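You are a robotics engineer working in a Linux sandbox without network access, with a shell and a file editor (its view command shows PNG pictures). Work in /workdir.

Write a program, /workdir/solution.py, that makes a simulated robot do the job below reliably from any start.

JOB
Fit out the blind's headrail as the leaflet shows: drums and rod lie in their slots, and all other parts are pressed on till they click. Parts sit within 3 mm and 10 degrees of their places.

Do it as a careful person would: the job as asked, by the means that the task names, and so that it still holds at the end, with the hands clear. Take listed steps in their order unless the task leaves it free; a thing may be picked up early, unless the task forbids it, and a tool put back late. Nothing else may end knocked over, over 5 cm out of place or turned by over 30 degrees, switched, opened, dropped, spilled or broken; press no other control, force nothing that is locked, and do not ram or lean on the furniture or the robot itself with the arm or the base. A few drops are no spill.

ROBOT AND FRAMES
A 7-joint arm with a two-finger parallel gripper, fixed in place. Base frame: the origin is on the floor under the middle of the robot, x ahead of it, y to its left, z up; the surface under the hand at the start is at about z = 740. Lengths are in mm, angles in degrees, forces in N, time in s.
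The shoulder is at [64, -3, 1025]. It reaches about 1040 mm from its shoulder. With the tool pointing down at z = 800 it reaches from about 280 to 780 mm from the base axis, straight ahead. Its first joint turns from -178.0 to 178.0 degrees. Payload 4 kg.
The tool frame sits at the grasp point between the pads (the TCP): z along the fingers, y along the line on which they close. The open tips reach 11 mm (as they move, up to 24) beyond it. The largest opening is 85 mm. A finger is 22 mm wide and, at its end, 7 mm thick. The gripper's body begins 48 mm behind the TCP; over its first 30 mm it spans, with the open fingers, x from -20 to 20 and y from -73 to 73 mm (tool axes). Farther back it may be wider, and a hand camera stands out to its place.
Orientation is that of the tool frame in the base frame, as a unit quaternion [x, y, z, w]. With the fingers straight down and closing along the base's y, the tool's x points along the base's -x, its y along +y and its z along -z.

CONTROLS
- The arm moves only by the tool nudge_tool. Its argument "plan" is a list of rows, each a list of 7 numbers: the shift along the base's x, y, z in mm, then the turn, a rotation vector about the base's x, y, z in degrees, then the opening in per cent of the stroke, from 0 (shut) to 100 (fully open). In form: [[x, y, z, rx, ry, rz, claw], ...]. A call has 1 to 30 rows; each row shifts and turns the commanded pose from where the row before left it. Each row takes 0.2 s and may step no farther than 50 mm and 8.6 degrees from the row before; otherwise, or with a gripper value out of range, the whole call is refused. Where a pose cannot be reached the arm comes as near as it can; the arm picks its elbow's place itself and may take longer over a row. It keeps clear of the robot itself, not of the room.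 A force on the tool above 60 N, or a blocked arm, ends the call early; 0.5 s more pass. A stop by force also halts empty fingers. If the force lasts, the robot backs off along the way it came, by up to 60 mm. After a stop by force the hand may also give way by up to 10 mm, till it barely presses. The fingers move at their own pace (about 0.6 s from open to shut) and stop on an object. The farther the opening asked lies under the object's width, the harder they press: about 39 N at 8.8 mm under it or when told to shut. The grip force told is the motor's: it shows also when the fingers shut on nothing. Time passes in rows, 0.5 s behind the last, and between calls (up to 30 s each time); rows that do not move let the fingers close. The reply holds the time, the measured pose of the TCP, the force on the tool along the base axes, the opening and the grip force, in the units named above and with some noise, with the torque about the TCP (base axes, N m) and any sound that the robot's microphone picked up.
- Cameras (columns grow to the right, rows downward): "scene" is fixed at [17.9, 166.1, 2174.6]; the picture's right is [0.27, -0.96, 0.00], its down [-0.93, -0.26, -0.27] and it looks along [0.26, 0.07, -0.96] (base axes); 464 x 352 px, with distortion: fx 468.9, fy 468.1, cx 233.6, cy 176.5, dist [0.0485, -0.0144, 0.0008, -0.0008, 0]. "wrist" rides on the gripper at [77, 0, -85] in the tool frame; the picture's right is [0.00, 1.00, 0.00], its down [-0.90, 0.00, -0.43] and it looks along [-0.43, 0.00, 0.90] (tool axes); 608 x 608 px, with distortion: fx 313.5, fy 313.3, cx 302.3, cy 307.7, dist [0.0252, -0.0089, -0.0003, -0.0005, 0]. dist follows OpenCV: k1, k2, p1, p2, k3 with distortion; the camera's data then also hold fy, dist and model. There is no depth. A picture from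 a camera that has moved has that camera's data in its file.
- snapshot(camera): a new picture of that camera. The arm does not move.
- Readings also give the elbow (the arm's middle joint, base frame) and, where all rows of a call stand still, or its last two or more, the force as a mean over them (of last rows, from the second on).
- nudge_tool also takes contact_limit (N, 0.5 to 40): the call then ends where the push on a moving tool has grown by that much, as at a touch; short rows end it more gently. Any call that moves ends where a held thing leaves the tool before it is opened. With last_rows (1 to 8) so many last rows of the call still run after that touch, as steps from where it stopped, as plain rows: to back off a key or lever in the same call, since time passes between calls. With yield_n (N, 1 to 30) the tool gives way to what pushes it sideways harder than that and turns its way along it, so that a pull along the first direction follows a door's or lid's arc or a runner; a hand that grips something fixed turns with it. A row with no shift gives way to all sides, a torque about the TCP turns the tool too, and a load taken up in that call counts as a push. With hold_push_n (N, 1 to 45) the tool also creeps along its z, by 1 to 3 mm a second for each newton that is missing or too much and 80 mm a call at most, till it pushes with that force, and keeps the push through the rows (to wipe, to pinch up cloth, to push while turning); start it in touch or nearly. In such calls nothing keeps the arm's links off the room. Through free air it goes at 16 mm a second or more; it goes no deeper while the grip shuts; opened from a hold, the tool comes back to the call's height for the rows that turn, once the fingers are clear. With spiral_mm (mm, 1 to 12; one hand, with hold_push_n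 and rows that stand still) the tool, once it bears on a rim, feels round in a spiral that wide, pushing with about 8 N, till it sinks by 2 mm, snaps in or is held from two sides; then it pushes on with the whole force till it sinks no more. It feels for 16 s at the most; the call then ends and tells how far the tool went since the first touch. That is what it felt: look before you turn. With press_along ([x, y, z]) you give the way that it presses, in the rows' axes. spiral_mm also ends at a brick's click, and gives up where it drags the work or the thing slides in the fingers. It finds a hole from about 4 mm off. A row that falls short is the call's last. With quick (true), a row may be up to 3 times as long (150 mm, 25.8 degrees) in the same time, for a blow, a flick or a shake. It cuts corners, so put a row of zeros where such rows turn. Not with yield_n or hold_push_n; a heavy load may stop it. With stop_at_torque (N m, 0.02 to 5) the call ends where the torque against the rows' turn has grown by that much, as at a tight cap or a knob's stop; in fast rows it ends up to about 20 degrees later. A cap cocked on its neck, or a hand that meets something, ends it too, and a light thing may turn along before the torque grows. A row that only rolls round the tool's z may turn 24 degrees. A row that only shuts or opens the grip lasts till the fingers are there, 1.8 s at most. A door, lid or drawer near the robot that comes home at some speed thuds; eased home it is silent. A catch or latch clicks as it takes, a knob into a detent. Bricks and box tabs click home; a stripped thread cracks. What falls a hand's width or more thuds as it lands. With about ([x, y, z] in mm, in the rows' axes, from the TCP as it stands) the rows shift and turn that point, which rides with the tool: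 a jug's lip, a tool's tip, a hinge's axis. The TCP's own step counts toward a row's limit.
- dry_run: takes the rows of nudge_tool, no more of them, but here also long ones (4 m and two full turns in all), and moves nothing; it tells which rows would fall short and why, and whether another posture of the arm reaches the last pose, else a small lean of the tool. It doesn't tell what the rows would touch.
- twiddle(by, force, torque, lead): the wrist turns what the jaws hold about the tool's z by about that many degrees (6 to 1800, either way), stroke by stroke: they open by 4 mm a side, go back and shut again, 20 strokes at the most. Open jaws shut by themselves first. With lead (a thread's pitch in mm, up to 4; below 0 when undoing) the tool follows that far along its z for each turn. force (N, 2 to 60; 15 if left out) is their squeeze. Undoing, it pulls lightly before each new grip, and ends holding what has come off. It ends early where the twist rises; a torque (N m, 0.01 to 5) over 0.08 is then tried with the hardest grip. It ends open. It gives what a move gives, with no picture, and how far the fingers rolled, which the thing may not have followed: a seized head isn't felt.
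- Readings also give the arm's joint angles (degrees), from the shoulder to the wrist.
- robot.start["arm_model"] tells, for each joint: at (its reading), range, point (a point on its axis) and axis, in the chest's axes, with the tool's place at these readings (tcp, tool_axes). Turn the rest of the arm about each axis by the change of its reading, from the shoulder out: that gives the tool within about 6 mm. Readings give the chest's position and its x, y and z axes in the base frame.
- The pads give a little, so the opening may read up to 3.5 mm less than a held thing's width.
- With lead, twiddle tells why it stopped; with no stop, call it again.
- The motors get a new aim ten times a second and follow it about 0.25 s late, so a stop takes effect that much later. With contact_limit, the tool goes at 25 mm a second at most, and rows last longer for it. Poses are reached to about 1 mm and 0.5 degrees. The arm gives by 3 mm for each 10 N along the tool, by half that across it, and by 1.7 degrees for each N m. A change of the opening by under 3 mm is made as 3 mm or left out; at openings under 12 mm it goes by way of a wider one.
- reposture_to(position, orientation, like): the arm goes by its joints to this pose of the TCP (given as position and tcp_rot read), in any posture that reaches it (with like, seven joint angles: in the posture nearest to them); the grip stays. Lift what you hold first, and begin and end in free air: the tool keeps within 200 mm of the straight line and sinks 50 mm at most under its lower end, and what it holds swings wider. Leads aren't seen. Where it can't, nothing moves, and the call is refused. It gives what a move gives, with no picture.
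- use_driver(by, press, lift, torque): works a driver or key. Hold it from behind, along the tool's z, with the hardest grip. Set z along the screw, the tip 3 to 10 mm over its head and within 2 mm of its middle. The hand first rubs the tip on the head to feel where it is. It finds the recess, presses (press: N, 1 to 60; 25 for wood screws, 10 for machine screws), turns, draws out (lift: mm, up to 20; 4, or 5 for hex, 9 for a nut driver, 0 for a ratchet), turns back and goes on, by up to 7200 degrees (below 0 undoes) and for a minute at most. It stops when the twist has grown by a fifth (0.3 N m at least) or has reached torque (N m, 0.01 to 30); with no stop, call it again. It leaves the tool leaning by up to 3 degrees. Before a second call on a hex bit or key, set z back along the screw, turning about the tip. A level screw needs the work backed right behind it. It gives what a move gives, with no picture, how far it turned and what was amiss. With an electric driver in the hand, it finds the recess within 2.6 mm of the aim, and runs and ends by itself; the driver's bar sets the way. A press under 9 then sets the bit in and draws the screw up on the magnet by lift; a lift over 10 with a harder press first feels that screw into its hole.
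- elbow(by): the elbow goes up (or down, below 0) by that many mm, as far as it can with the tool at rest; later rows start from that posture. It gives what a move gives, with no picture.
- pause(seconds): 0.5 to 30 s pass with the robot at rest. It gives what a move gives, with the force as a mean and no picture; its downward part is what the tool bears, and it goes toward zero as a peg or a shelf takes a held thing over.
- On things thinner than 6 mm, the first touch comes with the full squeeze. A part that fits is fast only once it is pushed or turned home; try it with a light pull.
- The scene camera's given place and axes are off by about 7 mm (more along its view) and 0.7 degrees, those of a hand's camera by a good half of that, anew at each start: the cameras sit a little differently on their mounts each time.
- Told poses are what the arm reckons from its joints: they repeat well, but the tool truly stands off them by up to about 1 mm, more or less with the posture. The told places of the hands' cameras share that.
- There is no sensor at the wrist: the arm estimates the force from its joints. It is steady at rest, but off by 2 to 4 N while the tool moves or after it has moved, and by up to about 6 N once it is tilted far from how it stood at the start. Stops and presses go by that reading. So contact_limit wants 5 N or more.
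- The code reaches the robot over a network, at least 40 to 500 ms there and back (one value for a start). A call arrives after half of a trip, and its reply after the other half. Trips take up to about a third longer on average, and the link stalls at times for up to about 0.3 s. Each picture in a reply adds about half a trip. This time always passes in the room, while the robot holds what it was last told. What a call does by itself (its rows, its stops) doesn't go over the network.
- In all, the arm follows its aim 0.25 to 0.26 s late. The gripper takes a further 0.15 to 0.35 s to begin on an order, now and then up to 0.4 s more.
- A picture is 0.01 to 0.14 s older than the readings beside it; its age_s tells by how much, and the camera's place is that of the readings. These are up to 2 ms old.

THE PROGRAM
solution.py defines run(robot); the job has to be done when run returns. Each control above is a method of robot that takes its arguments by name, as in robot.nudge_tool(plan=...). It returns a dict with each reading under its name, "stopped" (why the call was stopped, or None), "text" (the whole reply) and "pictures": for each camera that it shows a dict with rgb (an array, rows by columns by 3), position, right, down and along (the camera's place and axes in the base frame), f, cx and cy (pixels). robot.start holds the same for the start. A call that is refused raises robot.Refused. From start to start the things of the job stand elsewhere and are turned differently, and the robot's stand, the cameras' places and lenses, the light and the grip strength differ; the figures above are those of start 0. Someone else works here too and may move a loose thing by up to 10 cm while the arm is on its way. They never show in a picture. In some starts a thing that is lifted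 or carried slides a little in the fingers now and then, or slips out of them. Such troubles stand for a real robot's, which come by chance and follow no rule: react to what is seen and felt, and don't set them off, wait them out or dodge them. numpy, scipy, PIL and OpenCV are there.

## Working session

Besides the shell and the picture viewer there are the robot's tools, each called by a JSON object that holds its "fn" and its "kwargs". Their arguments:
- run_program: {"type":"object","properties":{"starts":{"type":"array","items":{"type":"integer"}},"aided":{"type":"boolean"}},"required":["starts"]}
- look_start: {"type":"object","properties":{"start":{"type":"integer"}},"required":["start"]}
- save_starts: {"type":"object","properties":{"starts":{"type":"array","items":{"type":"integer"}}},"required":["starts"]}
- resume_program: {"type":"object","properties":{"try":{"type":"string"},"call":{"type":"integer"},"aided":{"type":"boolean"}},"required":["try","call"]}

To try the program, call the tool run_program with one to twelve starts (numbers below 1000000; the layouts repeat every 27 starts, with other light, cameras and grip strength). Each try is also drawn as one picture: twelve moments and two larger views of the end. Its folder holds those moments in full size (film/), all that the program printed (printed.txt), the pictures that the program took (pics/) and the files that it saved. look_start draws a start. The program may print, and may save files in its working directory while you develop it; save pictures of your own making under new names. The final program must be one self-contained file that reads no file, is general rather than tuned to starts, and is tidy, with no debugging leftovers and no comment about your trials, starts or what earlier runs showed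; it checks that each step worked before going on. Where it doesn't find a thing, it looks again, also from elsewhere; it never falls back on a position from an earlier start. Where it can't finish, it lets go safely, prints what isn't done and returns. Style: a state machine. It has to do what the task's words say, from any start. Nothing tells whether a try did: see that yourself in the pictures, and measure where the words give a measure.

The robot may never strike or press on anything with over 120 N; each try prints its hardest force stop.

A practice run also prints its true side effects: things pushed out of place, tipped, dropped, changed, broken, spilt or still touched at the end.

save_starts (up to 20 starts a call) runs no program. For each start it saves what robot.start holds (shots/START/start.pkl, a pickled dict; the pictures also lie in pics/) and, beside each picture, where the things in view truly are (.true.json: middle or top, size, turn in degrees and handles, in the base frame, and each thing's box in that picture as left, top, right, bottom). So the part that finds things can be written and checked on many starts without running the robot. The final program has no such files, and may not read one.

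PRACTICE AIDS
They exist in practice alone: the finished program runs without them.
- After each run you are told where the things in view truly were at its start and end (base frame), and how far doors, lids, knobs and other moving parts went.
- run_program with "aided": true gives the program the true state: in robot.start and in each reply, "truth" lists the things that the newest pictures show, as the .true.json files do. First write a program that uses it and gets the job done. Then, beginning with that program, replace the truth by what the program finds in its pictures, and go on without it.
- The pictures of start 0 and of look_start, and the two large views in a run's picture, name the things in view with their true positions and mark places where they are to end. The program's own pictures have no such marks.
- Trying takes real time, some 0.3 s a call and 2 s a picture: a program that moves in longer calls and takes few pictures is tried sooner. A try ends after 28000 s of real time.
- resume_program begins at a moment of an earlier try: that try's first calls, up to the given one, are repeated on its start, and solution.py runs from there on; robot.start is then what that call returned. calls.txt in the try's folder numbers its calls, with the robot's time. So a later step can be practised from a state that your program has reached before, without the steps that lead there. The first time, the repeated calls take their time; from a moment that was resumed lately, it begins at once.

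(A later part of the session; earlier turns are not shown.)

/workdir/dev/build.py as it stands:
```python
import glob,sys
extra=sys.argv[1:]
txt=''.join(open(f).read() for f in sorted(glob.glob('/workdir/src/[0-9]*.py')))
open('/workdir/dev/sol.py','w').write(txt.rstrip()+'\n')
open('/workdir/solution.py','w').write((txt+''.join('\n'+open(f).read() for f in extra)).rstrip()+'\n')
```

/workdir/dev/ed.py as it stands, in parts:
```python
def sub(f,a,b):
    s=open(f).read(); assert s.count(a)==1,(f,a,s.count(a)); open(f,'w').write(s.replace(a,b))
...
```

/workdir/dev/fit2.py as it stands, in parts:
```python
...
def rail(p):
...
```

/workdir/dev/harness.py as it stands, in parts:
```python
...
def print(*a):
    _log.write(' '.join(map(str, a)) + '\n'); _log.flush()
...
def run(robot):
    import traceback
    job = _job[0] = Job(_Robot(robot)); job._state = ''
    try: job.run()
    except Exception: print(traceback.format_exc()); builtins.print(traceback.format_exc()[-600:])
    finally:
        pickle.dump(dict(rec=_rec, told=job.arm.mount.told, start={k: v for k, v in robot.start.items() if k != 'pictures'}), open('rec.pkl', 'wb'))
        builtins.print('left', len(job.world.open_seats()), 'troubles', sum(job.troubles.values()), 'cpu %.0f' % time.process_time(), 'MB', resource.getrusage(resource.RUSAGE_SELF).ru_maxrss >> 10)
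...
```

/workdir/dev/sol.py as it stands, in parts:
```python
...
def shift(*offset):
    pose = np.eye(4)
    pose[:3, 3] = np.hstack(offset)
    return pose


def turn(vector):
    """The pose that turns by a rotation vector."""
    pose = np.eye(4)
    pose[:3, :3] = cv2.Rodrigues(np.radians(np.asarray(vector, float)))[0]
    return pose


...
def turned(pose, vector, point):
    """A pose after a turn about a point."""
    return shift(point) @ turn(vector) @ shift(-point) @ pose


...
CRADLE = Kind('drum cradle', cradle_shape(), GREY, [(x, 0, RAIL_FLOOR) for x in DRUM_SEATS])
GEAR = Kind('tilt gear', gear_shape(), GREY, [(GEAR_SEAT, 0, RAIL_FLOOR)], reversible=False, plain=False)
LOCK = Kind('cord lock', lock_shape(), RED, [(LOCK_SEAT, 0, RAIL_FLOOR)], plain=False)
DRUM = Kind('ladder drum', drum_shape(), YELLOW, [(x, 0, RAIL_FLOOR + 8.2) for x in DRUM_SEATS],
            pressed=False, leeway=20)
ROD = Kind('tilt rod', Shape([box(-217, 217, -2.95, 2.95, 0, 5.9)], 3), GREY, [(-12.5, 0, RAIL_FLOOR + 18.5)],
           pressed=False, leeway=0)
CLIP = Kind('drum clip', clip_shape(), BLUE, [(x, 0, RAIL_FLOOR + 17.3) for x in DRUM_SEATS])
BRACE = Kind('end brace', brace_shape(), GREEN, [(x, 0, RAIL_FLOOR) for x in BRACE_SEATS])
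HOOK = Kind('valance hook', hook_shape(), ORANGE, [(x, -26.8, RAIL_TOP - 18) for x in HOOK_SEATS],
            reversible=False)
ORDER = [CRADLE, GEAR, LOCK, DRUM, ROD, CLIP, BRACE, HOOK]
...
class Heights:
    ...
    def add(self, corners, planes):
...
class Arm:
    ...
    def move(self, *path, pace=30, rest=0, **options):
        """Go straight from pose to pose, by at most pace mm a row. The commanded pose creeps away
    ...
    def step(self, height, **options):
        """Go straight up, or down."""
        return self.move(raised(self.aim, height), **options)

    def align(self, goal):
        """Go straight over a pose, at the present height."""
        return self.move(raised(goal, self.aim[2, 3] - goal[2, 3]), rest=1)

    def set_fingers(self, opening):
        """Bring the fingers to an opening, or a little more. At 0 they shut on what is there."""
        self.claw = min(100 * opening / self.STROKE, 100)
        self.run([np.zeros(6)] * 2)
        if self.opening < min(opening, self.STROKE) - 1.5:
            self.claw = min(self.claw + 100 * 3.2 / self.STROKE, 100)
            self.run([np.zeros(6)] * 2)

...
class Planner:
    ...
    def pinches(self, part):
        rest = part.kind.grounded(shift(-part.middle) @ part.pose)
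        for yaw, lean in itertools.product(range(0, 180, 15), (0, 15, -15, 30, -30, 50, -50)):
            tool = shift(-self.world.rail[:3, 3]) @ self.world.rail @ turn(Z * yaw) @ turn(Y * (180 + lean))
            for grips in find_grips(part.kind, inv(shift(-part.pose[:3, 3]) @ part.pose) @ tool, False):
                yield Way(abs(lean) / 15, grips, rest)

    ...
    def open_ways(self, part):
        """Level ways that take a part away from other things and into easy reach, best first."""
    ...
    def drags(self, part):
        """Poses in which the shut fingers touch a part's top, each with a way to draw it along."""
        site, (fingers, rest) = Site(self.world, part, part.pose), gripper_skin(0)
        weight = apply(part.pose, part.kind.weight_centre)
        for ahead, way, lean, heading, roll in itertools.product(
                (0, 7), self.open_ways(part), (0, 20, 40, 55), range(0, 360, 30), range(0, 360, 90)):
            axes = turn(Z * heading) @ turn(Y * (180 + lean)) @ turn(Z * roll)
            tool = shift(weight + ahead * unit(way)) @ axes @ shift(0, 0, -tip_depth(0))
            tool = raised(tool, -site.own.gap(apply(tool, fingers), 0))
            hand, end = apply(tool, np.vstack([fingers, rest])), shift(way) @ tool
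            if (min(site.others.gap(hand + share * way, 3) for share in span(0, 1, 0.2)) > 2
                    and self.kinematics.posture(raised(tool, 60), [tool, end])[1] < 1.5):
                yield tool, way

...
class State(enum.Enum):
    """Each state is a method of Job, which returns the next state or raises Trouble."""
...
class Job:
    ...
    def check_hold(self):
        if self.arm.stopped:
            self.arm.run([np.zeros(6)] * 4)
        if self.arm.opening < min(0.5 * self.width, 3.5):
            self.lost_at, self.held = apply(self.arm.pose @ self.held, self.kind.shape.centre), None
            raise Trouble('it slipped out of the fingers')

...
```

```bash
cd /workdir && cat src/47_world.py src/45_heights.py; cat dev/t84.py; cat dev/rodlab.py; cat dev/stress3.py
```

```text
class World:
    """What is known of the things on the table."""

    def __init__(self):
        self.rail = self.leaflet = self.wood = None
        self.parts = []             # without the one in the hand
        self.footings = []          # places where parts were seen to lie on the table

    def bodies(self, without=None):
        return [(RAIL, self.rail), (RESTS, self.rail), (LEAFLET, self.leaflet)] + [
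            part.body for part in self.parts if part is not without]

    def near(self, point, without=None):
        """The bodies that could hide something at a point."""
        return [(shape, pose) for shape, pose in self.bodies(without)
                if norm(apply(pose, shape.centre) - point) < shape.radius + 90]

    def heights(self, centre, size, cell, without=None, floor=TABLE):
        """Until the leaflet is found, it could stand anywhere."""
        if self.leaflet is None:
            return Heights([], centre, size, cell, TABLE + LEAFLET.corners[:, 2].max())
        return Heights(self.bodies(without) + [(LEAFLET_SPACE, self.leaflet)], centre, size, cell, floor)

    def loose(self, kind):
        return [part for part in self.parts if part.kind is kind and part.seat is None]

    def open_seats(self, kinds=ORDER):
        filled = {(part.kind, part.seat) for part in self.parts}
        return [(kind, seat) for kind in kinds for seat in kind.seats if (kind, seat) not in filled]

    @property
    def clicks_due(self):
        return sum(part.kind.pressed for part in self.parts if part.seat)

    def topmost(self):
        """The fitted parts, but for the rod, that no other part sits on."""
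        return list({part.seat[:2]: part for kind in SMALL for part in self.parts
                     if part.kind is kind and part.seat}.values())

    def missing(self, kind):
        return len(self.loose(kind)) < len(self.open_seats([kind]))

    def on_rail(self, point):
        return (abs(apply(inv(self.rail), point)[:2]) < (RAIL_END + 10, 42)).all()

    def beside_rail(self, point):
        """For a point close outside one of the rail's walls the level way off it, else None."""
        x, y, _ = apply(inv(self.rail), point)
        close = abs(x) < RAIL_END and RAIL_INSIDE <= abs(y) < HOLDER_EDGE + 3
        return np.sign(y) * self.rail[:3, 1] if close else None

    def ground(self):
        """Places that are surely on the table, as they lie well between things that stood on it."""
        holders = apply(self.rail, grid((-RAIL_END, RAIL_END), (-HOLDER_EDGE, 130), [0]))
        foot = apply(self.leaflet, LEAFLET.pieces[0][:, 0])
        sides = ConvexHull(np.vstack([holders, foot, *self.footings])[:, :2]).equations
        spots = apply(self.rail, grid(span(-500, 500, 15), span(-300, 300, 15), [0]))
        return spots[(spots[:, :2] @ sides[:, :2].T + sides[:, 2]).max(1) < -20]

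    def learn_wood(self, views):
        spots = apply(self.rail, grid(span(-400, 400, 20), span(-160, 140, 20), [0]))
        self.wood = np.median(np.vstack([
            read(view.logarithm, view.project(spots)[None])[0][view.shows(spots, self.bodies() + view.hand)]
            for view in views]), axis=0)

    def evidence(self, view, held=()):
        return Evidence(view, self.wood, view.cover([*view.hand, *held], 3),
                        view.cover(self.bodies()[:2], 2))

    def explained(self, view, colour):
        """The pixels in which known things account for a colour. A part may have fallen on fitted ones."""
        parts = [part for part in self.parts if not (part.seat and part.kind.plain) or part.kind.colour is colour]
        return view.cover([(LEAFLET, self.leaflet)] + [part.body for part in parts], 3)

    def observe(self, view, held=()):
        """Bring the loose parts up to date with a view. Held is a list with the body in the hand."""
        evidence = self.evidence(view, held)
        wanted = [kind for kind in SMALL
                  if len(self.open_seats([kind])) > sum(shape is kind.shape for shape, _ in held)]
        self.parts = [part for part in self.parts if part.seat or part.kind in (*wanted, ROD)]
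        for part in [part for kind in wanted for part in self.loose(kind)]:
            self.review(evidence, part)
        explained = view.cover(self.bodies()[2:], 3)
        for colour in COLOURS:
            kinds, tried = [kind for kind in wanted if kind.colour is colour], []
            while kinds and (pixels := [pixel for pixel in evidence.blobs(colour, explained)
                                        if self.within_range(view, pixel)
                                        and all(norm(pixel - other) > 6 for other in tried)]):
                tried.append(pixels[0])
                spot = view.at_height(pixels[0], TABLE + 15)
                part = evidence.identify(kinds, pixels[0], self.near(spot), explained)[0]
                part.clarity = evidence.clarity(part)
                if self.is_new(part) and self.credible(part) and evidence.stands_out(part, explained):
                    self.parts.append(part)
                    self.footings += [part.middle] * bool(part.match.edges > 0.6)
                    explained |= view.cover([part.body], 3)

    def study(self, part, views):
        """Find a part anew, by comparing the likeliest ways for it to lie in all of some close
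        views. Returns it, or None if it is not there."""
        self.parts.remove(part)
        colour, others = part.kind.colour, self.near(part.middle)
        kinds = [kind for kind in SMALL if kind.colour is colour and self.open_seats([kind])]
        sights, rivals = [], [part] * (not part.rough)
        for view in views:
            evidence, explained = self.evidence(view), self.explained(view, colour)
            sights.append((evidence, evidence.odds_left(colour, explained)))
            rivals += evidence.identify(kinds, view.project(part.middle), others, explained)[:4]

        def verdict(rival, spread):
            seen = [evidence.refine(rival, others, spread, odds=odds) for evidence, odds in sights]
            best = max(seen, key=lambda one: one.match.merit)
            best.match = Match(*np.mean([astuple(one.match) for one in seen], axis=0))
            best.clarity, best.examined, best.rough = 0.9, True, spread is AS_SEEN
            return best

        found = [verdict(rival, ON_TABLE) for rival in distinct(rivals) if self.clash(rival) < 0.03]
        if len(views) > 1 and not any(one.match.edges > 0.6 and one.match.good for one in found):
            for rival in tumbled(part.kind, sights, part.middle, self.rail):
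                rival.pose, _ = fit(views, *rival.body, ANYHOW, None, others, (6, 4, 3, 2, 1.5))
                found += [verdict(rival, AS_SEEN)] if self.clash(rival) < 0.1 else []
        found = [one for one in found
                 if one.match.good and one.match.edges > 0.55 * one.rough and self.is_new(one)]
        if not found:
            return None
        best = max(found, key=lambda one: one.match.merit * (one.match.edges - 0.1 * one.rough))
        if best.rough and (rest := best.kind.settled(best.pose)) is not None:
            best.pose, best.rough = fit(views, best.kind.shape, rest, ON_TABLE, None, others)[0], False
        self.parts.append(best)
        return best

    def orient_brace(self, brace, views):
        """A brace is nearly square. Its underside is the one between the two chamfers."""
        others = self.near(brace.middle, brace)
        cuts = sum(chamfers(view, brace, others) for view in views)
        quarters = np.argmax(cuts + np.roll(cuts, -1) + [0.3, 0, 0, 0])
        if quarters:
            pose = turned(brace.pose, brace.pose[:3, 0] * 90 * quarters, brace.middle)
            brace.pose = (fit(views, BRACE.shape, pose, AS_SEEN, None, others) if brace.rough else
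                          fit(views, BRACE.shape, BRACE.grounded(pose), ON_TABLE, None, others))[0]

    def suspect(self, view, kind, point, empty_spots):
        """Take the largest patch of a kind's colour on the rail near a point for such a part."""
        for pixel in self.evidence(view).blobs(kind.colour, self.explained(view, kind.colour)):
            spot = view.at_height(pixel, TABLE + 45)
            if (self.on_rail(spot) and norm((spot - point)[:2]) < 120
                    and sum(norm((spot - empty)[:2]) < 20 for empty in empty_spots) < 2):
                self.parts.append(Part(kind, shift(spot - kind.shape.centre), Match(0, 0, 0), rough=True))
                return

    def within_range(self, view, pixel):
        """Whether a pixel shows the table, and from near enough."""
        spot = view.at_height(pixel, TABLE + 15)
        x, y, _ = apply(inv(self.rail), spot)
        return abs(x) < 660 and y > -245 and norm(spot - view.eye) < 520 and view.frames(spot, 20)

    def clash(self, part):
        """The share of a part's surface that would lie within the fixtures."""
        points = apply(inv(self.rail) @ part.pose, part.kind.shape.surface[0][::10])
        return (RAIL.contains(points) | RESTS.contains(points)).mean()

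    def is_new(self, part):
        return all(norm(other.middle - part.middle) > 9 for other in self.parts if other.kind is part.kind)

    def credible(self, part):
        """Whether a part is there. Over the fixtures, whose shadows are grey, more proof is needed."""
        if self.clash(part) > 0.03 and (part.kind.colour is GREY or part.match.colour < 0.5):
            return False
        return part.clarity > 0.15 and (part.match.good or part.match.edges > 0.3 and part.match.colour > 0.15)

    def review(self, evidence, part):
        """Keep a part where a view bears it out, else forget it so that it is found anew."""
        clarity = evidence.clarity(part)
        if clarity > max(0.35, 0.5 * part.clarity):
            seen = evidence.refine(part, self.near(part.middle, part), AS_SEEN if part.rough else ON_TABLE)
            if seen.match.good:
                if clarity > 0.8 * part.clarity or norm(seen.middle - part.middle) > 4:
                    part.pose, part.match, part.clarity = seen.pose, seen.match, clarity
            elif clarity > 0.9 * part.clarity or seen.match.colour < 0:
                self.parts.remove(part)

    def steel(self, view):
        """About 1 on steel, however it shines, and 0 on wood and on the things that are known."""
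        blue = ((view.logarithm - self.wood) @ [-1, 0, 1] / 0.35).astype(np.float32)
        return np.clip(blue, -0.3, 1.2) * ~view.cover([(CHANNEL, self.rail), *self.bodies()[2:], *view.hand], 3)

    def locate_rod(self, views):
        """Find the rod anew by its top face. The first view has to show it. Its height is that at
        which the other views show it, and at which each of its halves rests on something."""
        self.parts = [part for part in self.parts if part.kind is not ROD]
        images = [(view, self.steel(view)) for view in views]
        score, bar = search_bar(images[:1], apply(self.rail, [0, 60, 22]), 2, 434, (0,), 5)
        if score < 0.3:
            return None
        things = self.heights(bar[:3, 3], 800, 1)

        def steel(poses, line):
            points = np.array([apply(pose, line) for pose in poses])
            return sum(read(image, view.project(points)).mean(1) for view, image in images)

        def gaps(pose):
            halves = (apply(pose, grid(side * span(0, 217, 4), [0], [-6])) for side in (-1, 1))
            return np.array([things.gap(half, 2) for half in halves])

        ends = views[0].project(apply(bar, [-217 * X, 217 * X]))
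        left, right = ([views[0].at_height(end, TABLE + h) for h in span(6, 66, 2)] for end in ends)
        poses = [frame((a + b) / 2, np.cross(b - a, bar[:3, 1]), b - a) for a in left for b in right]
        inner, outer = (grid(span(-200, 200, 10), across, [0]) for across in ((-2, 0, 2), (-6, -5, 5, 6)))
        afloat = np.array([norm(gaps(pose), 1) for pose in poses])
        bar = poses[np.argmax(steel(poses, inner) - steel(poses, outer) - 0.03 * afloat)]
        poses, tips = [bar @ shift(x, 0, 0) for x in span(-60, 60, 0.5)], grid([-1, 1], [0], [0])
        inner, outer = (np.vstack([tips * (217 + side * x) for x in span(1, 15, 1)]) for side in (-1, 1))
        bar = poses[np.argmax(steel(poses, inner) - steel(poses, outer))]
        for _ in range(4 if abs(gaps(bar)).max() < 7 else 0):
            left, right = gaps(bar)
            bar = raised(bar, -(left + right) / 2) @ turn(Y * np.degrees((right - left) / 350))
        bar = bar @ shift(0, 0, -6)
        pose, support = fit(views, ROD.shape, bar, (2, 3, 0.02, 0.01, 0.01, 1), bar, self.bodies(), NEAR)
        self.parts.append(Part(ROD, pose, Match(0, support.mean(), score)))
        return self.parts[-1]

    def locate_rod_in_rail(self, views, aside=(), least_edges=0):
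        """The rod hardly shows in the rail, so the ways in which it could rest there are compared:
        in its seat, shifted onto the tilt gear or the cord lock, and with its ends so far aside."""
        self.parts = [part for part in self.parts if part.kind is not ROD]
        seat, things = self.rail @ shift(ROD.seats[0]), self.heights(self.rail[:3, 3], 640, 0.5)
        poses = [seat] + [things.settle(seat @ shift(x, 0, 0), 217, 2) for x in (5, 10, -8)]
        poses += [things.settle(seat @ shift(0, (a + b) / 2, 0) @ turn(Z * np.degrees((b - a) / 434)), 217, 2)
                  for a, b in itertools.product(aside, aside)]
        spread = (2, 1, 1, 0.01, 0.2, 0.1)
        supports = [np.hstack([fit([view], ROD.shape, pose, spread, seat, self.bodies(), NEAR)[1]
                               for view in views]).mean() for pose in poses]
        best = np.argmax(supports + 0.08 * (np.arange(len(poses)) == 0))
        if supports[best] >= least_edges:
            self.parts.append(Part(ROD, poses[best], Match(0, supports[best], 0), examined=True, rough=True)
                              if best else Part(ROD, seat, seat=ROD.seats[0]))

# ----------------------------------------------------------------------------------- obstacles

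class Heights:
    """A map of the height of the table and of the bodies on it, round a point."""

    def __init__(self, bodies, centre, size, cell, floor=TABLE):
        self.corner, self.cell = np.asarray(centre[:2]) - size / 2, cell
        self.top = np.full((int(size / cell) + 1,) * 2, floor, np.float32)
        self.grown = {}
        for shape, pose in bodies:
            if abs(apply(pose, shape.centre)[:2] - centre[:2]).max() < size / 2 + shape.radius:
                for piece, planes in zip(shape.pieces, shape.planes):
                    self.add(apply(pose, piece.reshape(-1, 3)), planes @ inv(pose))

    def add(self, corners, planes):
        cells = (corners[:, :2] - self.corner) / self.cell
        low = np.clip(np.floor(cells.min(0)), 0, len(self.top)).astype(int)
        high = np.clip(np.ceil(cells.max(0)) + 1, 0, len(self.top)).astype(int)
        if (high > low).all():
            mask = np.zeros(high - low, np.uint8)
            outline = cv2.convexHull(((cells - low)[:, ::-1] * 8).round().astype(np.int32))
            cv2.fillConvexPoly(mask, outline, 1, shift=3)
            places = (np.argwhere(mask) + low) * self.cell + self.corner
            roofs = planes[planes[:, 2] > 0.3]
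            heights = -(places @ roofs[:, :2].T + roofs[:, 3]) / roofs[:, 2]
            height = heights.min(1, initial=corners[:, 2].max())
            window = self.top[low[0]:high[0], low[1]:high[1]]
            window[mask > 0] = np.maximum(window[mask > 0], height)

    def at(self, values, points):
        cells = np.clip(((points[:, :2] - self.corner) / self.cell + 0.5).astype(int), 0, len(self.top) - 1)
        return values[cells[:, 0], cells[:, 1]]

    def gap(self, points, margin):
        """How far some points could sink before they come within a margin of something."""
        if margin not in self.grown:
            self.grown[margin] = cv2.dilate(self.top, disc(2 * round(margin / self.cell)))
        return (points[:, 2] - self.at(self.grown[margin], points)).min()

    def settle(self, pose, reach, width):
        """The pose in which a bar comes to rest that reaches so far to either side of its middle."""
        along = span(1, reach, 2)
        left, right = (np.max([self.at(self.top, apply(pose, grid(side * along, [y], [0])))
                               for y in (-width, 0, width)], axis=0) for side in (-1, 1))
        slopes = (right - left[:, None]) / (along + along[:, None])
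        middles = right - slopes * along
        return (raised(pose, middles.max() - pose[2, 3])
                @ turn(Y * -np.degrees(np.arctan(slopes.flat[middles.argmax()]))))

    def elbow_room(self, points):
        """How far each point lies from the nearest thing that stands on the table."""
        bare = (self.top <= TABLE).astype(np.uint8)
        return self.at(cv2.distanceTransform(bare, cv2.DIST_L2, 5), points) * self.cell
from rec import *
for d in sorted(glob.glob('../runs/036_start*')):
    R=load(d.split('/')[-1]); n=len(R['rec']); r,v,w=at(R,n-4 if d[-3:] in('126','131') else n-8)
    w.parts=[p for p in w.parts if p.kind in (CLIP,BRACE,HOOK)]
    p=w.locate_rod([v]); P=Planner(w,Kinematics(R['start'])); t=time.time()
    pl=list(itertools.islice(P.plans(p,ROD.seats[0]),2)); t1=time.time()-t
    dr=list(itertools.islice(P.drags(p),2))
    print(d[-3:],apply(inv(w.rail),p.middle),[(bool(q.seat),q.grip.flat,round(q.cost,1)) for q in pl],'%.0fs'%t1,[(apply(inv(w.rail),T[:3,3]).round(),(inv(w.rail)@T)[:3,2],way@w.rail[:3,:3]) for T,way in dr[:1]],'%.0fs'%(time.time()-t))
# ---- practice: drop the rod beside the rail and take views of it
_ca = Job.carry
def _car(self):
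    w = self.world
    rng = np.random.default_rng([int(abs(w.rail[0, 3]) * 0.2), int(abs(w.leaflet[1, 3]) * .1), int(w.wood[0] * 1000)])
    y = rng.choice([33, 35, 37, 40, 44, 50, 58, -34, -38])
    tool = w.rail @ shift(rng.uniform(-15, 5), y, 66) @ turn(Z * rng.uniform(-1, 1) * (abs(y) - 32) / 3) @ inv(self.held)
    if tool[:3, 0] @ self.arm.aim[:3, 0] < 0: tool = turned(tool, Z * 180, tool[:3, 3])
    print('DROP ROD', y); self.arm.align(tool); self.arm.move(tool)
    self.arm.set_fingers(self.width + 5); self.arm.run([np.zeros(6)] * 3); self.held = None
    self.arm.step(40); self.arm.set_fingers(0)
    for side in (1, -1):
        way = side * w.rail[:3, 1]
        for x, y, d, lean in ((0, 0, 300, 0), (0, 10, 200, 0), (-130, 35, 170, -15), (130, 35, 170, -15)):
            print('VIEW', side, x, y, d, lean)
            self.pilot.look_at(apply(w.rail, [x, side * y, 20]), d, turns=(0,), leans=(lean,), way=way)
    return State.DONE
Job.carry = _car
ORDER[:] = [ROD, CRADLE, GEAR, LOCK, DRUM, CLIP, BRACE, HOOK]
Job.fittings = None
# ---- practice: drop the rod on the table, and stop once it is in
_done = set()
_ca = Job.carry
def _car(self):
    if self.kind is ROD and not _done:
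        _done.add(1)
        rng = np.random.default_rng([int(abs(self.world.rail[0, 3]) * 0.2), int(abs(self.world.leaflet[1, 3]) * .1)])
        off = self.world.rail[:3, :2] @ [rng.uniform(-30, 30), rng.choice([28, 30, 32])]
        print('DROP ROD', _f(off)); self.arm.move(turned(shift(off) @ self.arm.aim, Z * rng.uniform(-1, 1), self.arm.aim[:3, 3]))
        self.arm.set_fingers(self.width + 5); self.arm.run([np.zeros(6)] * 3); self.arm.set_fingers(0); self.check_hold()
    return _ca(self)
Job.carry = _car
ORDER[:] = [ROD, CRADLE, GEAR, LOCK, DRUM, CLIP, BRACE, HOOK]
_lu = Job.line_up
def _l(self):
    print('ROD IN HAND OVER SEAT'); return State.GIVE_UP
Job.line_up = _l
```

```bash
cd /workdir && sed -n 1,242p src/10_shapes.py; cat dev/rec.py
```

```text
# -------------------------------------------------------------------------------------- shapes

def prism(profile, low, high, axis=0):
    """A convex profile drawn out along an axis, as its two rings of corners."""
    profile = np.array(profile, float)
    return np.array([np.insert(profile, axis, end, axis=1) for end in (low, high)])


def box(x0, x1, y0, y1, z0, z1):
    return prism([(y0, z0), (y1, z0), (y1, z1), (y0, z1)], x0, x1)


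def ring(radius, a=0.0, b=0.0, sides=8):
    """A regular polygon whose sides lie at this distance from the point (a, b)."""
    angles = (np.arange(sides) + 0.5) * 2 * np.pi / sides
    return np.c_[np.cos(angles), np.sin(angles)] * radius / np.cos(np.pi / sides) + [a, b]


def mirrored(pieces, axis):
    return list(pieces) + [piece * (1 - 2 * np.eye(3)[axis]) for piece in pieces]


def sides_of(loop):
    return list(zip(loop, np.roll(loop, -1, axis=0)))


class Shape:
    """A union of convex prisms. Marks are painted outlines; trim is round and has another colour."""

    def __init__(self, pieces, step=1.5, marks=(), trim=()):
        self.body, self.trim, self.marks, self.step = pieces, list(trim), marks, step
        self.pieces = self.body + self.trim
        self.corners = np.vstack([piece.reshape(-1, 3) for piece in self.pieces])
        self.centre = (self.corners.min(0) + self.corners.max(0)) / 2
        self.radius = norm(self.corners - self.centre, axis=1).max()

    def planes(self):
        return [np.unique(ConvexHull(piece.reshape(-1, 3)).equations.round(5), axis=0)
                for piece in self.pieces]

    def sample(self, segments):
        points, ways = [np.empty((0, 3))], [np.empty((0, 3))]
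        for a, b in segments:
            length = norm(b - a)
            if length > 1.5:
                count = max(1, int(length / self.step))
                points.append(a + np.outer((np.arange(count) + 0.5) / count, b - a))
                ways.append(np.tile((b - a) / length, (count, 1)))
        return np.vstack(points), np.vstack(ways)

    def edges(self):
        """Points along the creases and marks, and the edges' directions there."""
        points, ways = self.sample([segment for a, b in self.body
                                    for segment in sides_of(a) + sides_of(b) + list(zip(a, b))])
        u = unit(np.cross(ways, [0.3, 0.5, 0.81]))
        v = np.cross(ways, u)
        filled = np.mean([self.contains(points + 0.2 * (np.cos(a) * u + np.sin(a) * v))
                          for a in np.arange(24) * np.pi / 12 + 0.01], axis=0)
        crease = (abs(filled - 0.5) > 0.07) & (filled < 0.9)
        painted, along = self.sample([side for mark in self.marks for side in sides_of(mark)])
        return np.vstack([points[crease], painted]), np.vstack([ways[crease], along])

    def skin(self, step):
        """Points all over the pieces' faces, about a step apart."""
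        points = []
        for a, b in self.pieces:
            middle = a.mean(0)
            rims = [np.vstack([np.linspace(p, q, int(norm(q - p) / step) + 2)[:-1] for p, q in
                               sides_of(middle + (a - middle) * scale)])
                    for scale in 1 - np.arange(0, 1, step / norm(a - middle, axis=1).max())]
            way = b[0] - a[0]
            points += [rims[0] + way * t for t in span(0, 1, step / norm(way))]
            points += [rim + way * t for rim in rims[1:] for t in (0, 1)]
        return np.vstack(points)

    def surface(self):
        """Points spread evenly over the outside, and the outward normals there."""
        points, normals = [], []
        for piece, planes in zip(self.pieces, self.planes):
            for plane in planes:
                face = frame(-plane[:3] * plane[3], plane[:3], np.array([0.99, 0.1, 0.1]))
                flat = apply(inv(face), piece.reshape(-1, 3))
                spots = apply(face, grid(*[np.arange(flat[:, k].min() + 0.5, flat[:, k].max(), self.step)
                                           for k in (0, 1)], [0]))
                spots = spots[(spots @ planes[:, :3].T + planes[:, 3]).max(1, initial=-1) < 0.01]
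                spots = spots[~self.contains(spots + 0.1 * plane[:3])]
                points.append(spots)
                normals.append(np.tile(plane[:3], (len(spots), 1)))
        return np.vstack(points), np.vstack(normals)

    def daylight(self):
        """Directions all round, and how much light each point of the surface gets from each."""
        points, normals = self.surface
        ways = unit(np.array([w for w in grid(*[(-1, -0.4, 0.4, 1)] * 3) if abs(w).max() == 1]))
        return ways, np.array([np.maximum(normals @ way, 0) * ~self.hides(points, 1e4 * way) for way in ways])

    def contains(self, points):
        return np.any([(points @ p[:, :3].T + p[:, 3]).max(1) < 0 for p in self.planes], axis=0)

    def hides(self, points, eye):
        """Which points the shape hides from an eye, all in the shape's frame."""
        length = norm(eye - points, axis=1)
        ways = (eye - points) / length[:, None]
        hidden = np.zeros(len(points), bool)
        near = norm(np.cross(self.centre - points, ways), axis=1) < self.radius
        points, ways, length = points[near], ways[near], length[near]
        for planes in self.planes if near.any() else ():
            rate = planes[:, :3] @ ways.T
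            rate[abs(rate) < 1e-9] = 1e-9
            reach = -(planes[:, :3] @ points.T + planes[:, 3:] + 0.02) / rate
            enter = np.where(rate < 0, reach, 0).max(0)
            hidden[near] |= enter + 0.02 < np.where(rate > 0, reach, length).min(0)
        return hidden


def cradle_shape():
    horn = prism([(8.2, 14.4), (24.35, 14.4), (24.35, 30.1), (9.5, 30.1), (8.2, 28)], 13.55, 17)
    wall = [box(13.55, 17, -24.35, 24.35, 3.6, 14.4)] + mirrored([horn], 1)
    return Shape([box(-17, 17, -24.35, 24.35, 0, 3.6)] + mirrored(wall, 0))


def gear_shape():
    foot = [(-23.2, 0), (23.2, 0), (24.5, 1.2), (24.5, 18.7), (-24.5, 18.7), (-24.5, 1.2)]
    cheek = [(3.5, 18.7), (24.5, 18.7), (24.5, 46), (5.05, 46), (3.5, 44)]
    return Shape([prism(foot, -14.95, 14.95), box(-14.95, -10.3, -3.5, 3.5, 18.7, 44.8)]
                 + mirrored([prism(cheek, -14.95, 14.95)], 1))


def lock_shape():
    return Shape([box(-15.9, 15.9, -24.35, 24.35, 0, 29.9)]
                 + mirrored([box(-15.9, 15.9, 12.8, 24.35, 29.9, 45.7)], 1),
                 trim=mirrored([prism(ring(4, 8, 38.2), -12.8, 12.8, 1)], 0))


def drum_shape():
    def slotted(radius, flat, ridge, mouth, low, high):
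        half = [(3.4, -radius), (max(flat, 3.5), -radius), (radius, -flat), (radius, flat), ridge, (3.4, mouth)]
        return (mirrored([prism(np.add(half, (0, 13.55)), low, high)], 1)
                + [box(low, high, -3.4, 3.4, 13.55 - radius, 10.55)])
    return Shape(slotted(13.55, 5.6, (5.6, 13.5), 11.8, -12.5, 12.5)
                 + mirrored(slotted(7.6, 3.2, (5.05, 7.2), 4.4, 12.5, 18.9), 0))


def clip_shape():
    leg = [(15.3, 0), (16.8, 0), (16.8, 18.25), (13.95, 18.25), (13.95, 1.8)]
    return Shape([box(-11.9, 11.9, -16.8, 16.8, 18.25, 21), box(-11.9, 11.9, -5.9, 5.9, 21, 32.65)]
                 + mirrored([prism(leg, -11.9, 11.9)], 1))


def brace_shape():
    plate = [(-22.7, 0), (22.7, 0), (24.8, 1.9), (24.8, 47.55), (-24.8, 47.55), (-24.8, 1.9)]
    return Shape([prism(plate, -6.9, 6.9)])


def hook_shape():
    leg = [(2.95, 0), (4.9, 0), (4.9, 18), (1.8, 18), (1.8, 1.45)]
    return Shape([box(-9.9, 9.9, -4.9, 4.9, 18, 29.7), box(-9.9, 9.9, -17.95, -4.9, 0, 2.9),
                  box(-9.9, 9.9, -17.95, -15.1, 2.9, 10.75)] + mirrored([prism(leg, -9.9, 9.9)], 1))


RAIL_END, RAIL_INSIDE, RAIL_OUTSIDE, RAIL_FLOOR, RAIL_TOP = 280, 25.8, 28.4, 18, 56.8
HOLDER_EDGE = 65
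DRUM_SEATS, GEAR_SEAT, LOCK_SEAT = (-155, 0, 155), -222, 223.5
BRACE_SEATS, HOOK_SEATS = (-269, 269), (-195, -50, 195)
ROD_STORE = (0, 107, 16)        # where the rod lies when it is on its rests


def rail_shape():
    """The rail with its ribs and labels, in its holders."""
    pieces = [box(-RAIL_END, RAIL_END, -RAIL_OUTSIDE, RAIL_OUTSIDE, 15, RAIL_FLOOR)]
    pieces += mirrored([box(-RAIL_END, RAIL_END, RAIL_INSIDE, RAIL_OUTSIDE, RAIL_FLOOR, RAIL_TOP)], 1)
    holder = [box(105, 155, -HOLDER_EDGE, HOLDER_EDGE, 0, 15),
              *mirrored([box(105, 155, RAIL_OUTSIDE, 40, 15, 26)], 1)]
    pieces += mirrored(holder, 0)
    labels = []
    for seats, half, label in ((DRUM_SEATS, 17, 17), ((GEAR_SEAT,), 15, 15),
                               ((LOCK_SEAT,), 16, 15.5), (BRACE_SEATS, 7, None)):
        for x in seats:
            rib = box(half + 0.4, half + 3, -12, 12, RAIL_FLOOR, RAIL_FLOOR + 7)
            pieces += [piece + X * x for piece in mirrored([rib], 0)]
            if label:
                labels.append(np.array([(x + side * label, RAIL_INSIDE - 0.1, z) for side, z
                                        in ((-1, 41), (1, 41), (1, 53.8), (-1, 53.8))]))
    rib = box(11.4, 13.2, -RAIL_OUTSIDE - 2.5, -RAIL_OUTSIDE, 38, RAIL_TOP)
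    pieces += [piece + X * x for x in HOOK_SEATS for piece in mirrored([rib], 0)]
    return Shape(pieces, 3.5, labels)


RAIL = rail_shape()
CHANNEL = Shape(RAIL.pieces[:3])        # its floor and walls alone
RESTS = Shape(mirrored([box(142, 158, 90, 130, 0, 16)], 0) + [box(-142, 142, 118, 130, 0, 8)], 3.5)
LEAFLET = Shape([prism([(0, 0), (150, 263), (300, 0)], -211, 211)], 8)
LEAFLET_SPACE = Shape([prism([(-12, 0), (138, 275), (310, 275), (310, 0)], -222, 222)])


# ------------------------------------------------------------------------------------- gripper

def tip_depth(opening):
    """How far the finger tips stand beyond the TCP."""
    return np.sqrt(57.5 ** 2 - (opening / 2 - 5.7) ** 2) - 33.6


def pad_pieces(opening):
    tip = tip_depth(opening)
    face = np.add([(-11, -37.4), (11, -37.4), (11, -3.4), (8, 0), (-8, 0), (-11, -3.4)], (0, tip))
    return mirrored([prism(face, opening / 2, opening / 2 + 6.8, 1)], 1)


def finger_pieces(opening):
    at = (opening / 2, tip_depth(opening))
    back = np.add([(6.8, -7), (12.5, -13), (14, -21), (6.8, -21)], at)
    knuckle = np.add([(6.8, -20), (14, -20), (30, -46), (6.8, -46)], at)
    return pad_pieces(opening) + mirrored([prism(back, -8, 8), prism(knuckle, -11, 11)], 1)


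def link_pieces(opening):
    y, tip = opening / 2, tip_depth(opening)
    inner = [(y + 1, tip - 38), (y + 14, tip - 38), (y + 14, tip - 48), (22, -84), (4, -80)]
    outer = [(y + 14, tip - 38), (y + 32, tip - 46), (63 + y / 5, -58 - y / 2), (62 + y / 5, -94), (22, -94)]
    return mirrored([prism(inner, -20, 20), prism(outer, -15, 15)], 1) + [prism(ring(38), -140, -62, 2)]


WRIST_AND_CAMERAS = Shape([prism(ring(48), -360, -140, 2), box(38, 102, -25, 25, -125, -70),
                           box(40, 95, -50, 50, -190, -135)])


@functools.lru_cache(maxsize=None)
def gripper_shape(opening):
    """The gripper in the tool's frame."""
    return Shape(finger_pieces(opening) + link_pieces(opening) + WRIST_AND_CAMERAS.pieces[:1])


@functools.lru_cache(maxsize=None)
def gripper_skin(opening):
    """Points on the fingers, and points on the rest of the hand."""
    return (Shape(finger_pieces(opening)).skin(3),
            np.vstack([Shape(link_pieces(opening)).skin(6), WRIST_AND_CAMERAS.skin(14)]))
from util import *
KINDS={k.name:k for k in ORDER}
def load(d):
    d=d if '/' in d else sorted(glob.glob(f'/workdir/runs/{d}*'))[0]
    return pickle.load(open(d+'/rec.pkl','rb'))
def at(R,i):
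    r=R['rec'][i];m=Mount.__new__(Mount);m.told=R['told'];m.pose=r['mount']
    v=View(dict(r['pic'],rgb=cv2.imdecode(r['pic']['rgb'],1)),m,r['opening']);w=World();w.rail,w.leaflet,w.wood=r['rail'],r['leaflet'],r['wood']
    w.parts=[Part(KINDS[n],p,Match(0,1,1),.5,True,False,s) for n,p,s in r["parts"]];w.footings=[p[:3,3] for q in R["rec"][:i+1] for n,p,s in q["parts"] if not s];return r,v,w
def crop(im,u,h,k=1): 
    c=cv2.getRectSubPix(np.ascontiguousarray(im),(2*h,2*h),tuple(map(float,u)));return cv2.resize(c,None,fx=k,fy=k,interpolation=cv2.INTER_CUBIC) if k!=1 else c
```

```bash
cd /workdir/dev && export OMP_NUM_THREADS=1 && time python3 t84.py; cat harness.py
```

```text
112 [-5.74 79.77  3.01] [(True, True, np.float64(13.2)), (True, True, np.float64(13.2))] 3s [(array([-6., 80., 30.]), array([-0., -0., -1.]), array([19.69, -3.49, -0.  ]))] 4s
113 [-2.28 52.61 17.95] [] 5s [(array([-2., 53., 45.]), array([ 0., -0., -1.]), array([ 0., 25., -0.]))] 6s
116 [-13.9   33.71  28.95] [] 7s [] 8s
117 [-7.81 38.79 28.95] [] 7s [(array([-2., 52., 54.]), array([-0.24, -0.24, -0.94]), array([-0., 25.,  0.]))] 8s
122 [-5.72 33.48 28.95] [] 7s [] 8s
126 [-15.52 -42.64  35.3 ] [] 11s [(array([-18., -50.,  62.]), array([ 0.09,  0.33, -0.94]), array([  0., -25.,  -0.]))] 12s
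131 [-35.03 -35.26  28.96] [] 6s [(array([-35., -50.,  53.]), array([ 0.  ,  0.34, -0.94]), array([ -0., -25.,  -0.]))] 7s


# ---- development harness
import pickle, time, builtins, resource
np.set_printoptions(precision=2, suppress=True, linewidth=200)
_log = open('log.txt', 'w'); _rec = []; _job = [None]; _t = [0]
def print(*a):
    _log.write(' '.join(map(str, a)) + '\n'); _log.flush()
def _f(v): return '[' + ' '.join('%.1f' % x for x in v) + ']'
class _Robot:
    def __init__(s, r): s.r, s.start, s.Refused, s.n, s.pics = r, r.start, r.Refused, 0, 0
    def call(s, name, k):
        s.n += 1
        try: r = getattr(s.r, name)(**k)
        except s.Refused as e: print('    REFUSED', name, e, _f(k.get('position', [])), _f(k.get('like', [])), 'from', _f(_job[0].arm.joints)); raise
        _t[0] = r.get('t', _t[0])
        if name == 'snapshot':
            j = _job[0]; w = j.world
            p = r['pictures'][k['camera']]
            _rec.append(dict(pic=dict(p, rgb=cv2.imencode('.png', np.asarray(p['rgb'], np.uint8))[1]), truth=r.get('truth'), opening=j.arm.opening, mount=j.arm.mount.pose.copy(), state=j._state, rail=w.rail, leaflet=w.leaflet, wood=w.wood,
                             parts=[(p.kind.name, p.pose, p.seat) for p in w.parts], held=j.held, kind=j.kind and j.kind.name, seat=j.seat, n=s.n))
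            print('    pic', len(_rec) - 1)
        else:
            what = _f(np.sum(k['plan'], 0)[:6]) + ' c%.0f' % k['plan'][-1][6] if name == 'nudge_tool' else name[:4]
            heard = [l for l in r['text'].split('\n') if 'heard' in l]
            print('    %d %s -> %s F%s o%.1f' % (s.n, what, _f(r['position']), _f(r.get('mean force', r['force'])), r['opening']), (r['stopped'] or '')[:90], *heard)
        return r
    def __getattr__(s, name): return lambda **k: s.call(name, k)
def _wrap(name):
    f = getattr(Job, name)
    def g(self):
        self._state = name; t = time.process_time()
        print(name.upper(), 't=%.0f' % _t[0], self.kind.name if self.kind else '', self.seat or '')
        r = f(self)
        if name == 'approach':
            p = self.plan; T = self.part.pose @ p.grip.tool
            print('  plan', 'seat' if p.seat else 'table', 'axis', _f(p.grip.tool[:3, 1]), 'lean %.0f>%.0f' % (angle_between(T[:3, 2], -Z), angle_between((p.target @ p.grip.tool)[:3, 2], -Z)), 'tip', _f(apply(p.grip.tool, [0, 0, tip_depth(p.grip.width)])), 'w%.1f' % p.grip.width, 'slack', p.room.slack, 'flat' if p.grip.flat else 'PINCH', 'edges %.2f' % self.part.match.edges, 'path', len(p.path))
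        if time.process_time() - t > 5: print('  cpu %.0f' % (time.process_time() - t))
        return r
    setattr(Job, name, g)
for _s in State:
    if hasattr(Job, _s.value): _wrap(_s.value)
_hp = Evidence.held_part
def _tr(self, part, *a, **k):
    p = _hp(self, part, *a, **k); T = inv(self.view.tool)
    print('  track', _f(difference(T @ part.pose, T @ p.pose)), 'edges %.2f colour %.2f' % (p.match.edges, p.match.colour)); return p
Evidence.held_part = _tr
_ras = Job.rail_as_seen
def _rs(self, *a, **k):
    r = _ras(self, *a, **k); S = shift(self.seat)
    print('  rail', _f(difference(S, inv(self.world.rail) @ r @ S))); return r
Job.rail_as_seen = _rs
_fit = fit
def fit(views, shape, pose, spread, *a, **k):
    r = _fit(views, shape, pose, spread, *a, **k)
    if _job[0]._state in ('verify', 'inspect') and shape is not RAIL: print('  verify', _f(difference(pose, r[0])), 'support %.2f' % r[1].mean(), len(r[1]))
    return r
def run(robot):
    import traceback
    job = _job[0] = Job(_Robot(robot)); job._state = ''
    try: job.run()
    except Exception: print(traceback.format_exc()); builtins.print(traceback.format_exc()[-600:])
    finally:
        pickle.dump(dict(rec=_rec, told=job.arm.mount.told, start={k: v for k, v in robot.start.items() if k != 'pictures'}), open('rec.pkl', 'wb'))
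        builtins.print('left', len(job.world.open_seats()), 'troubles', sum(job.troubles.values()), 'cpu %.0f' % time.process_time(), 'MB', resource.getrusage(resource.RUSAGE_SELF).ru_maxrss >> 10)
_study = World.study
def _st(self, part, views):
    ok = _study(self, part, views); p = ok
    print("  study", bool(ok), *([p.kind.name, 'rough' * p.rough, 'at', _f(apply(inv(self.rail), p.middle)), 'up', _f(p.up), 'was', _f(part.up), 'moved %.1f' % norm(p.middle - part.middle), 'edges %.2f colour %.2f' % (p.match.edges, p.match.colour)] if ok else []))
    return ok
World.study = _st
_park = Job.park
def _pk(self):
    for x in (-200, 0, 200): self.pilot.look_at(apply(self.world.rail, [x, 0, 40]), 200)
    return _park(self)
Job.park = _pk
_ch = chamfers
def chamfers(*a):
    c = _ch(*a); print('  chamfers', _f(c)); return c
real	0m58.222s
user	0m58.793s
sys	0m0.628s
```

```bash
cd /workdir/dev && export OMP_NUM_THREADS=1 && cat ed.py && python3 - <<'E'
from ed import *
sub(L,"""        for ahead, way, lean, heading, roll in itertools.product(
                (0, 7), self.open_ways(part), (0, 20, 40, 55), range(0, 360, 30), range(0, 360, 90)):
            axes = turn(Z * heading) @ turn(Y * (180 + lean)) @ turn(Z * roll)
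""","""        for (ahead, margin), way, lean, heading, roll in itertools.product(
                ((0, 3), (7, 3), (7, 1.5), (9, 1.5)), self.open_ways(part), (0, 20, 40, 55),
                range(0, 360, 30), range(0, 360, 90)):
            axes = self.world.axes @ turn(Z * heading) @ turn(Y * (180 + lean)) @ turn(Z * roll)
""")
sub(L,"hand + share * way, 3) for","hand + share * way, margin) for")
sub(L,"tool = shift(-self.world.rail[:3, 3]) @ self.world.rail @ turn(Z * yaw)","tool = self.world.axes @ turn(Z * yaw)")
sub(W,"""    def bodies(self, without=None):""","""    @property
    def axes(self):
        return shift(-self.rail[:3, 3]) @ self.rail

    def bodies(self, without=None):""")
E
cd .. && python3 dev/build.py && cd dev && time python3 t84.py
```

```text
def sub(f,a,b):
    s=open(f).read(); assert s.count(a)==1,(f,a,s.count(a)); open(f,'w').write(s.replace(a,b))
def between(f,a,b,new):
    s=open(f).read(); assert s.count(a)==1,(f,a,s.count(a)); i=s.index(a); j=s.index(b,i); open(f,'w').write(s[:i]+new+s[j:])
H,SH,V,SC,P,HE,W,A,T,L,J=['/workdir/src/%s.py'%n for n in '00_head 10_shapes 20_view 30_scene 40_parts 45_heights 47_world 50_arm 55_pilot 60_planner 70_job'.split()]
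112 [-5.74 79.77  3.01] [(True, True, np.float64(13.2)), (True, True, np.float64(13.2))] 3s [(array([-6., 80., 30.]), array([ 0.,  0., -1.]), array([19.69, -3.49, -0.  ]))] 4s
113 [-2.28 52.61 17.95] [] 5s [(array([-2., 53., 45.]), array([ 0.,  0., -1.]), array([ 0., 25., -0.]))] 6s
116 [-13.9   33.71  28.95] [] 8s [(array([-14.,  49.,  53.]), array([-0.  , -0.34, -0.94]), array([ 0., 25., -0.]))] 9s
117 [-7.81 38.79 28.95] [] 8s [(array([-8., 46., 56.]), array([ 0.,  0., -1.]), array([-0., 25.,  0.]))] 9s
122 [-5.72 33.48 28.95] [] 8s [(array([-6., 42., 56.]), array([ 0.,  0., -1.]), array([ 0., 25.,  0.]))] 9s
126 [-15.52 -42.64  35.3 ] [] 11s [(array([-20., -50.,  62.]), array([ 0.17,  0.3 , -0.94]), array([  0., -25.,  -0.]))] 12s
131 [-35.03 -35.26  28.96] [] 6s [(array([-35., -50.,  53.]), array([ 0.  ,  0.34, -0.94]), array([ -0., -25.,  -0.]))] 8s
real	1m3.292s
user	1m3.953s
sys	0m0.833s
```

```bash
cd /workdir && cat > dev/stress4.py <<'E'
# ---- practice: drop the rod beside the rail, and stop once it is in the hand over its seat again
_done = set()
_ca = Job.carry
def _car(self):
    if self.kind is ROD and not _done:
        _done.add(1)
        w = self.world
        rng = np.random.default_rng([int(abs(w.rail[0, 3]) * 0.2), int(abs(w.leaflet[1, 3]) * .1), int(w.wood[0] * 1000)])
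        y = rng.choice([32, 32, 33, 33, 35, 37, 44, -34])
        tool = w.rail @ shift(rng.uniform(-15, 5), y, 66) @ turn(Z * rng.uniform(-1, 1) * (abs(y) - 32) / 3) @ inv(self.held)
        if tool[:3, 0] @ self.arm.aim[:3, 0] < 0: tool = turned(tool, Z * 180, tool[:3, 3])
        print('DROP ROD', y); builtins.print('DROP ROD', y); self.arm.align(tool); self.arm.move(tool)
        self.arm.set_fingers(self.width + 5); self.arm.run([np.zeros(6)] * 3); self.arm.step(20); self.arm.set_fingers(0); self.check_hold()
    return _ca(self)
Job.carry = _car
ORDER[:] = [ROD, CRADLE, GEAR, LOCK, DRUM, CLIP, BRACE, HOOK]
_lu = Job.line_up
def _l(self):
    print('ROD IN HAND OVER SEAT'); builtins.print('ROD IN HAND OVER SEAT'); return State.GIVE_UP
Job.line_up = _l
E
python3 dev/build.py dev/harness.py dev/stress4.py
```

```text
(no output)
```

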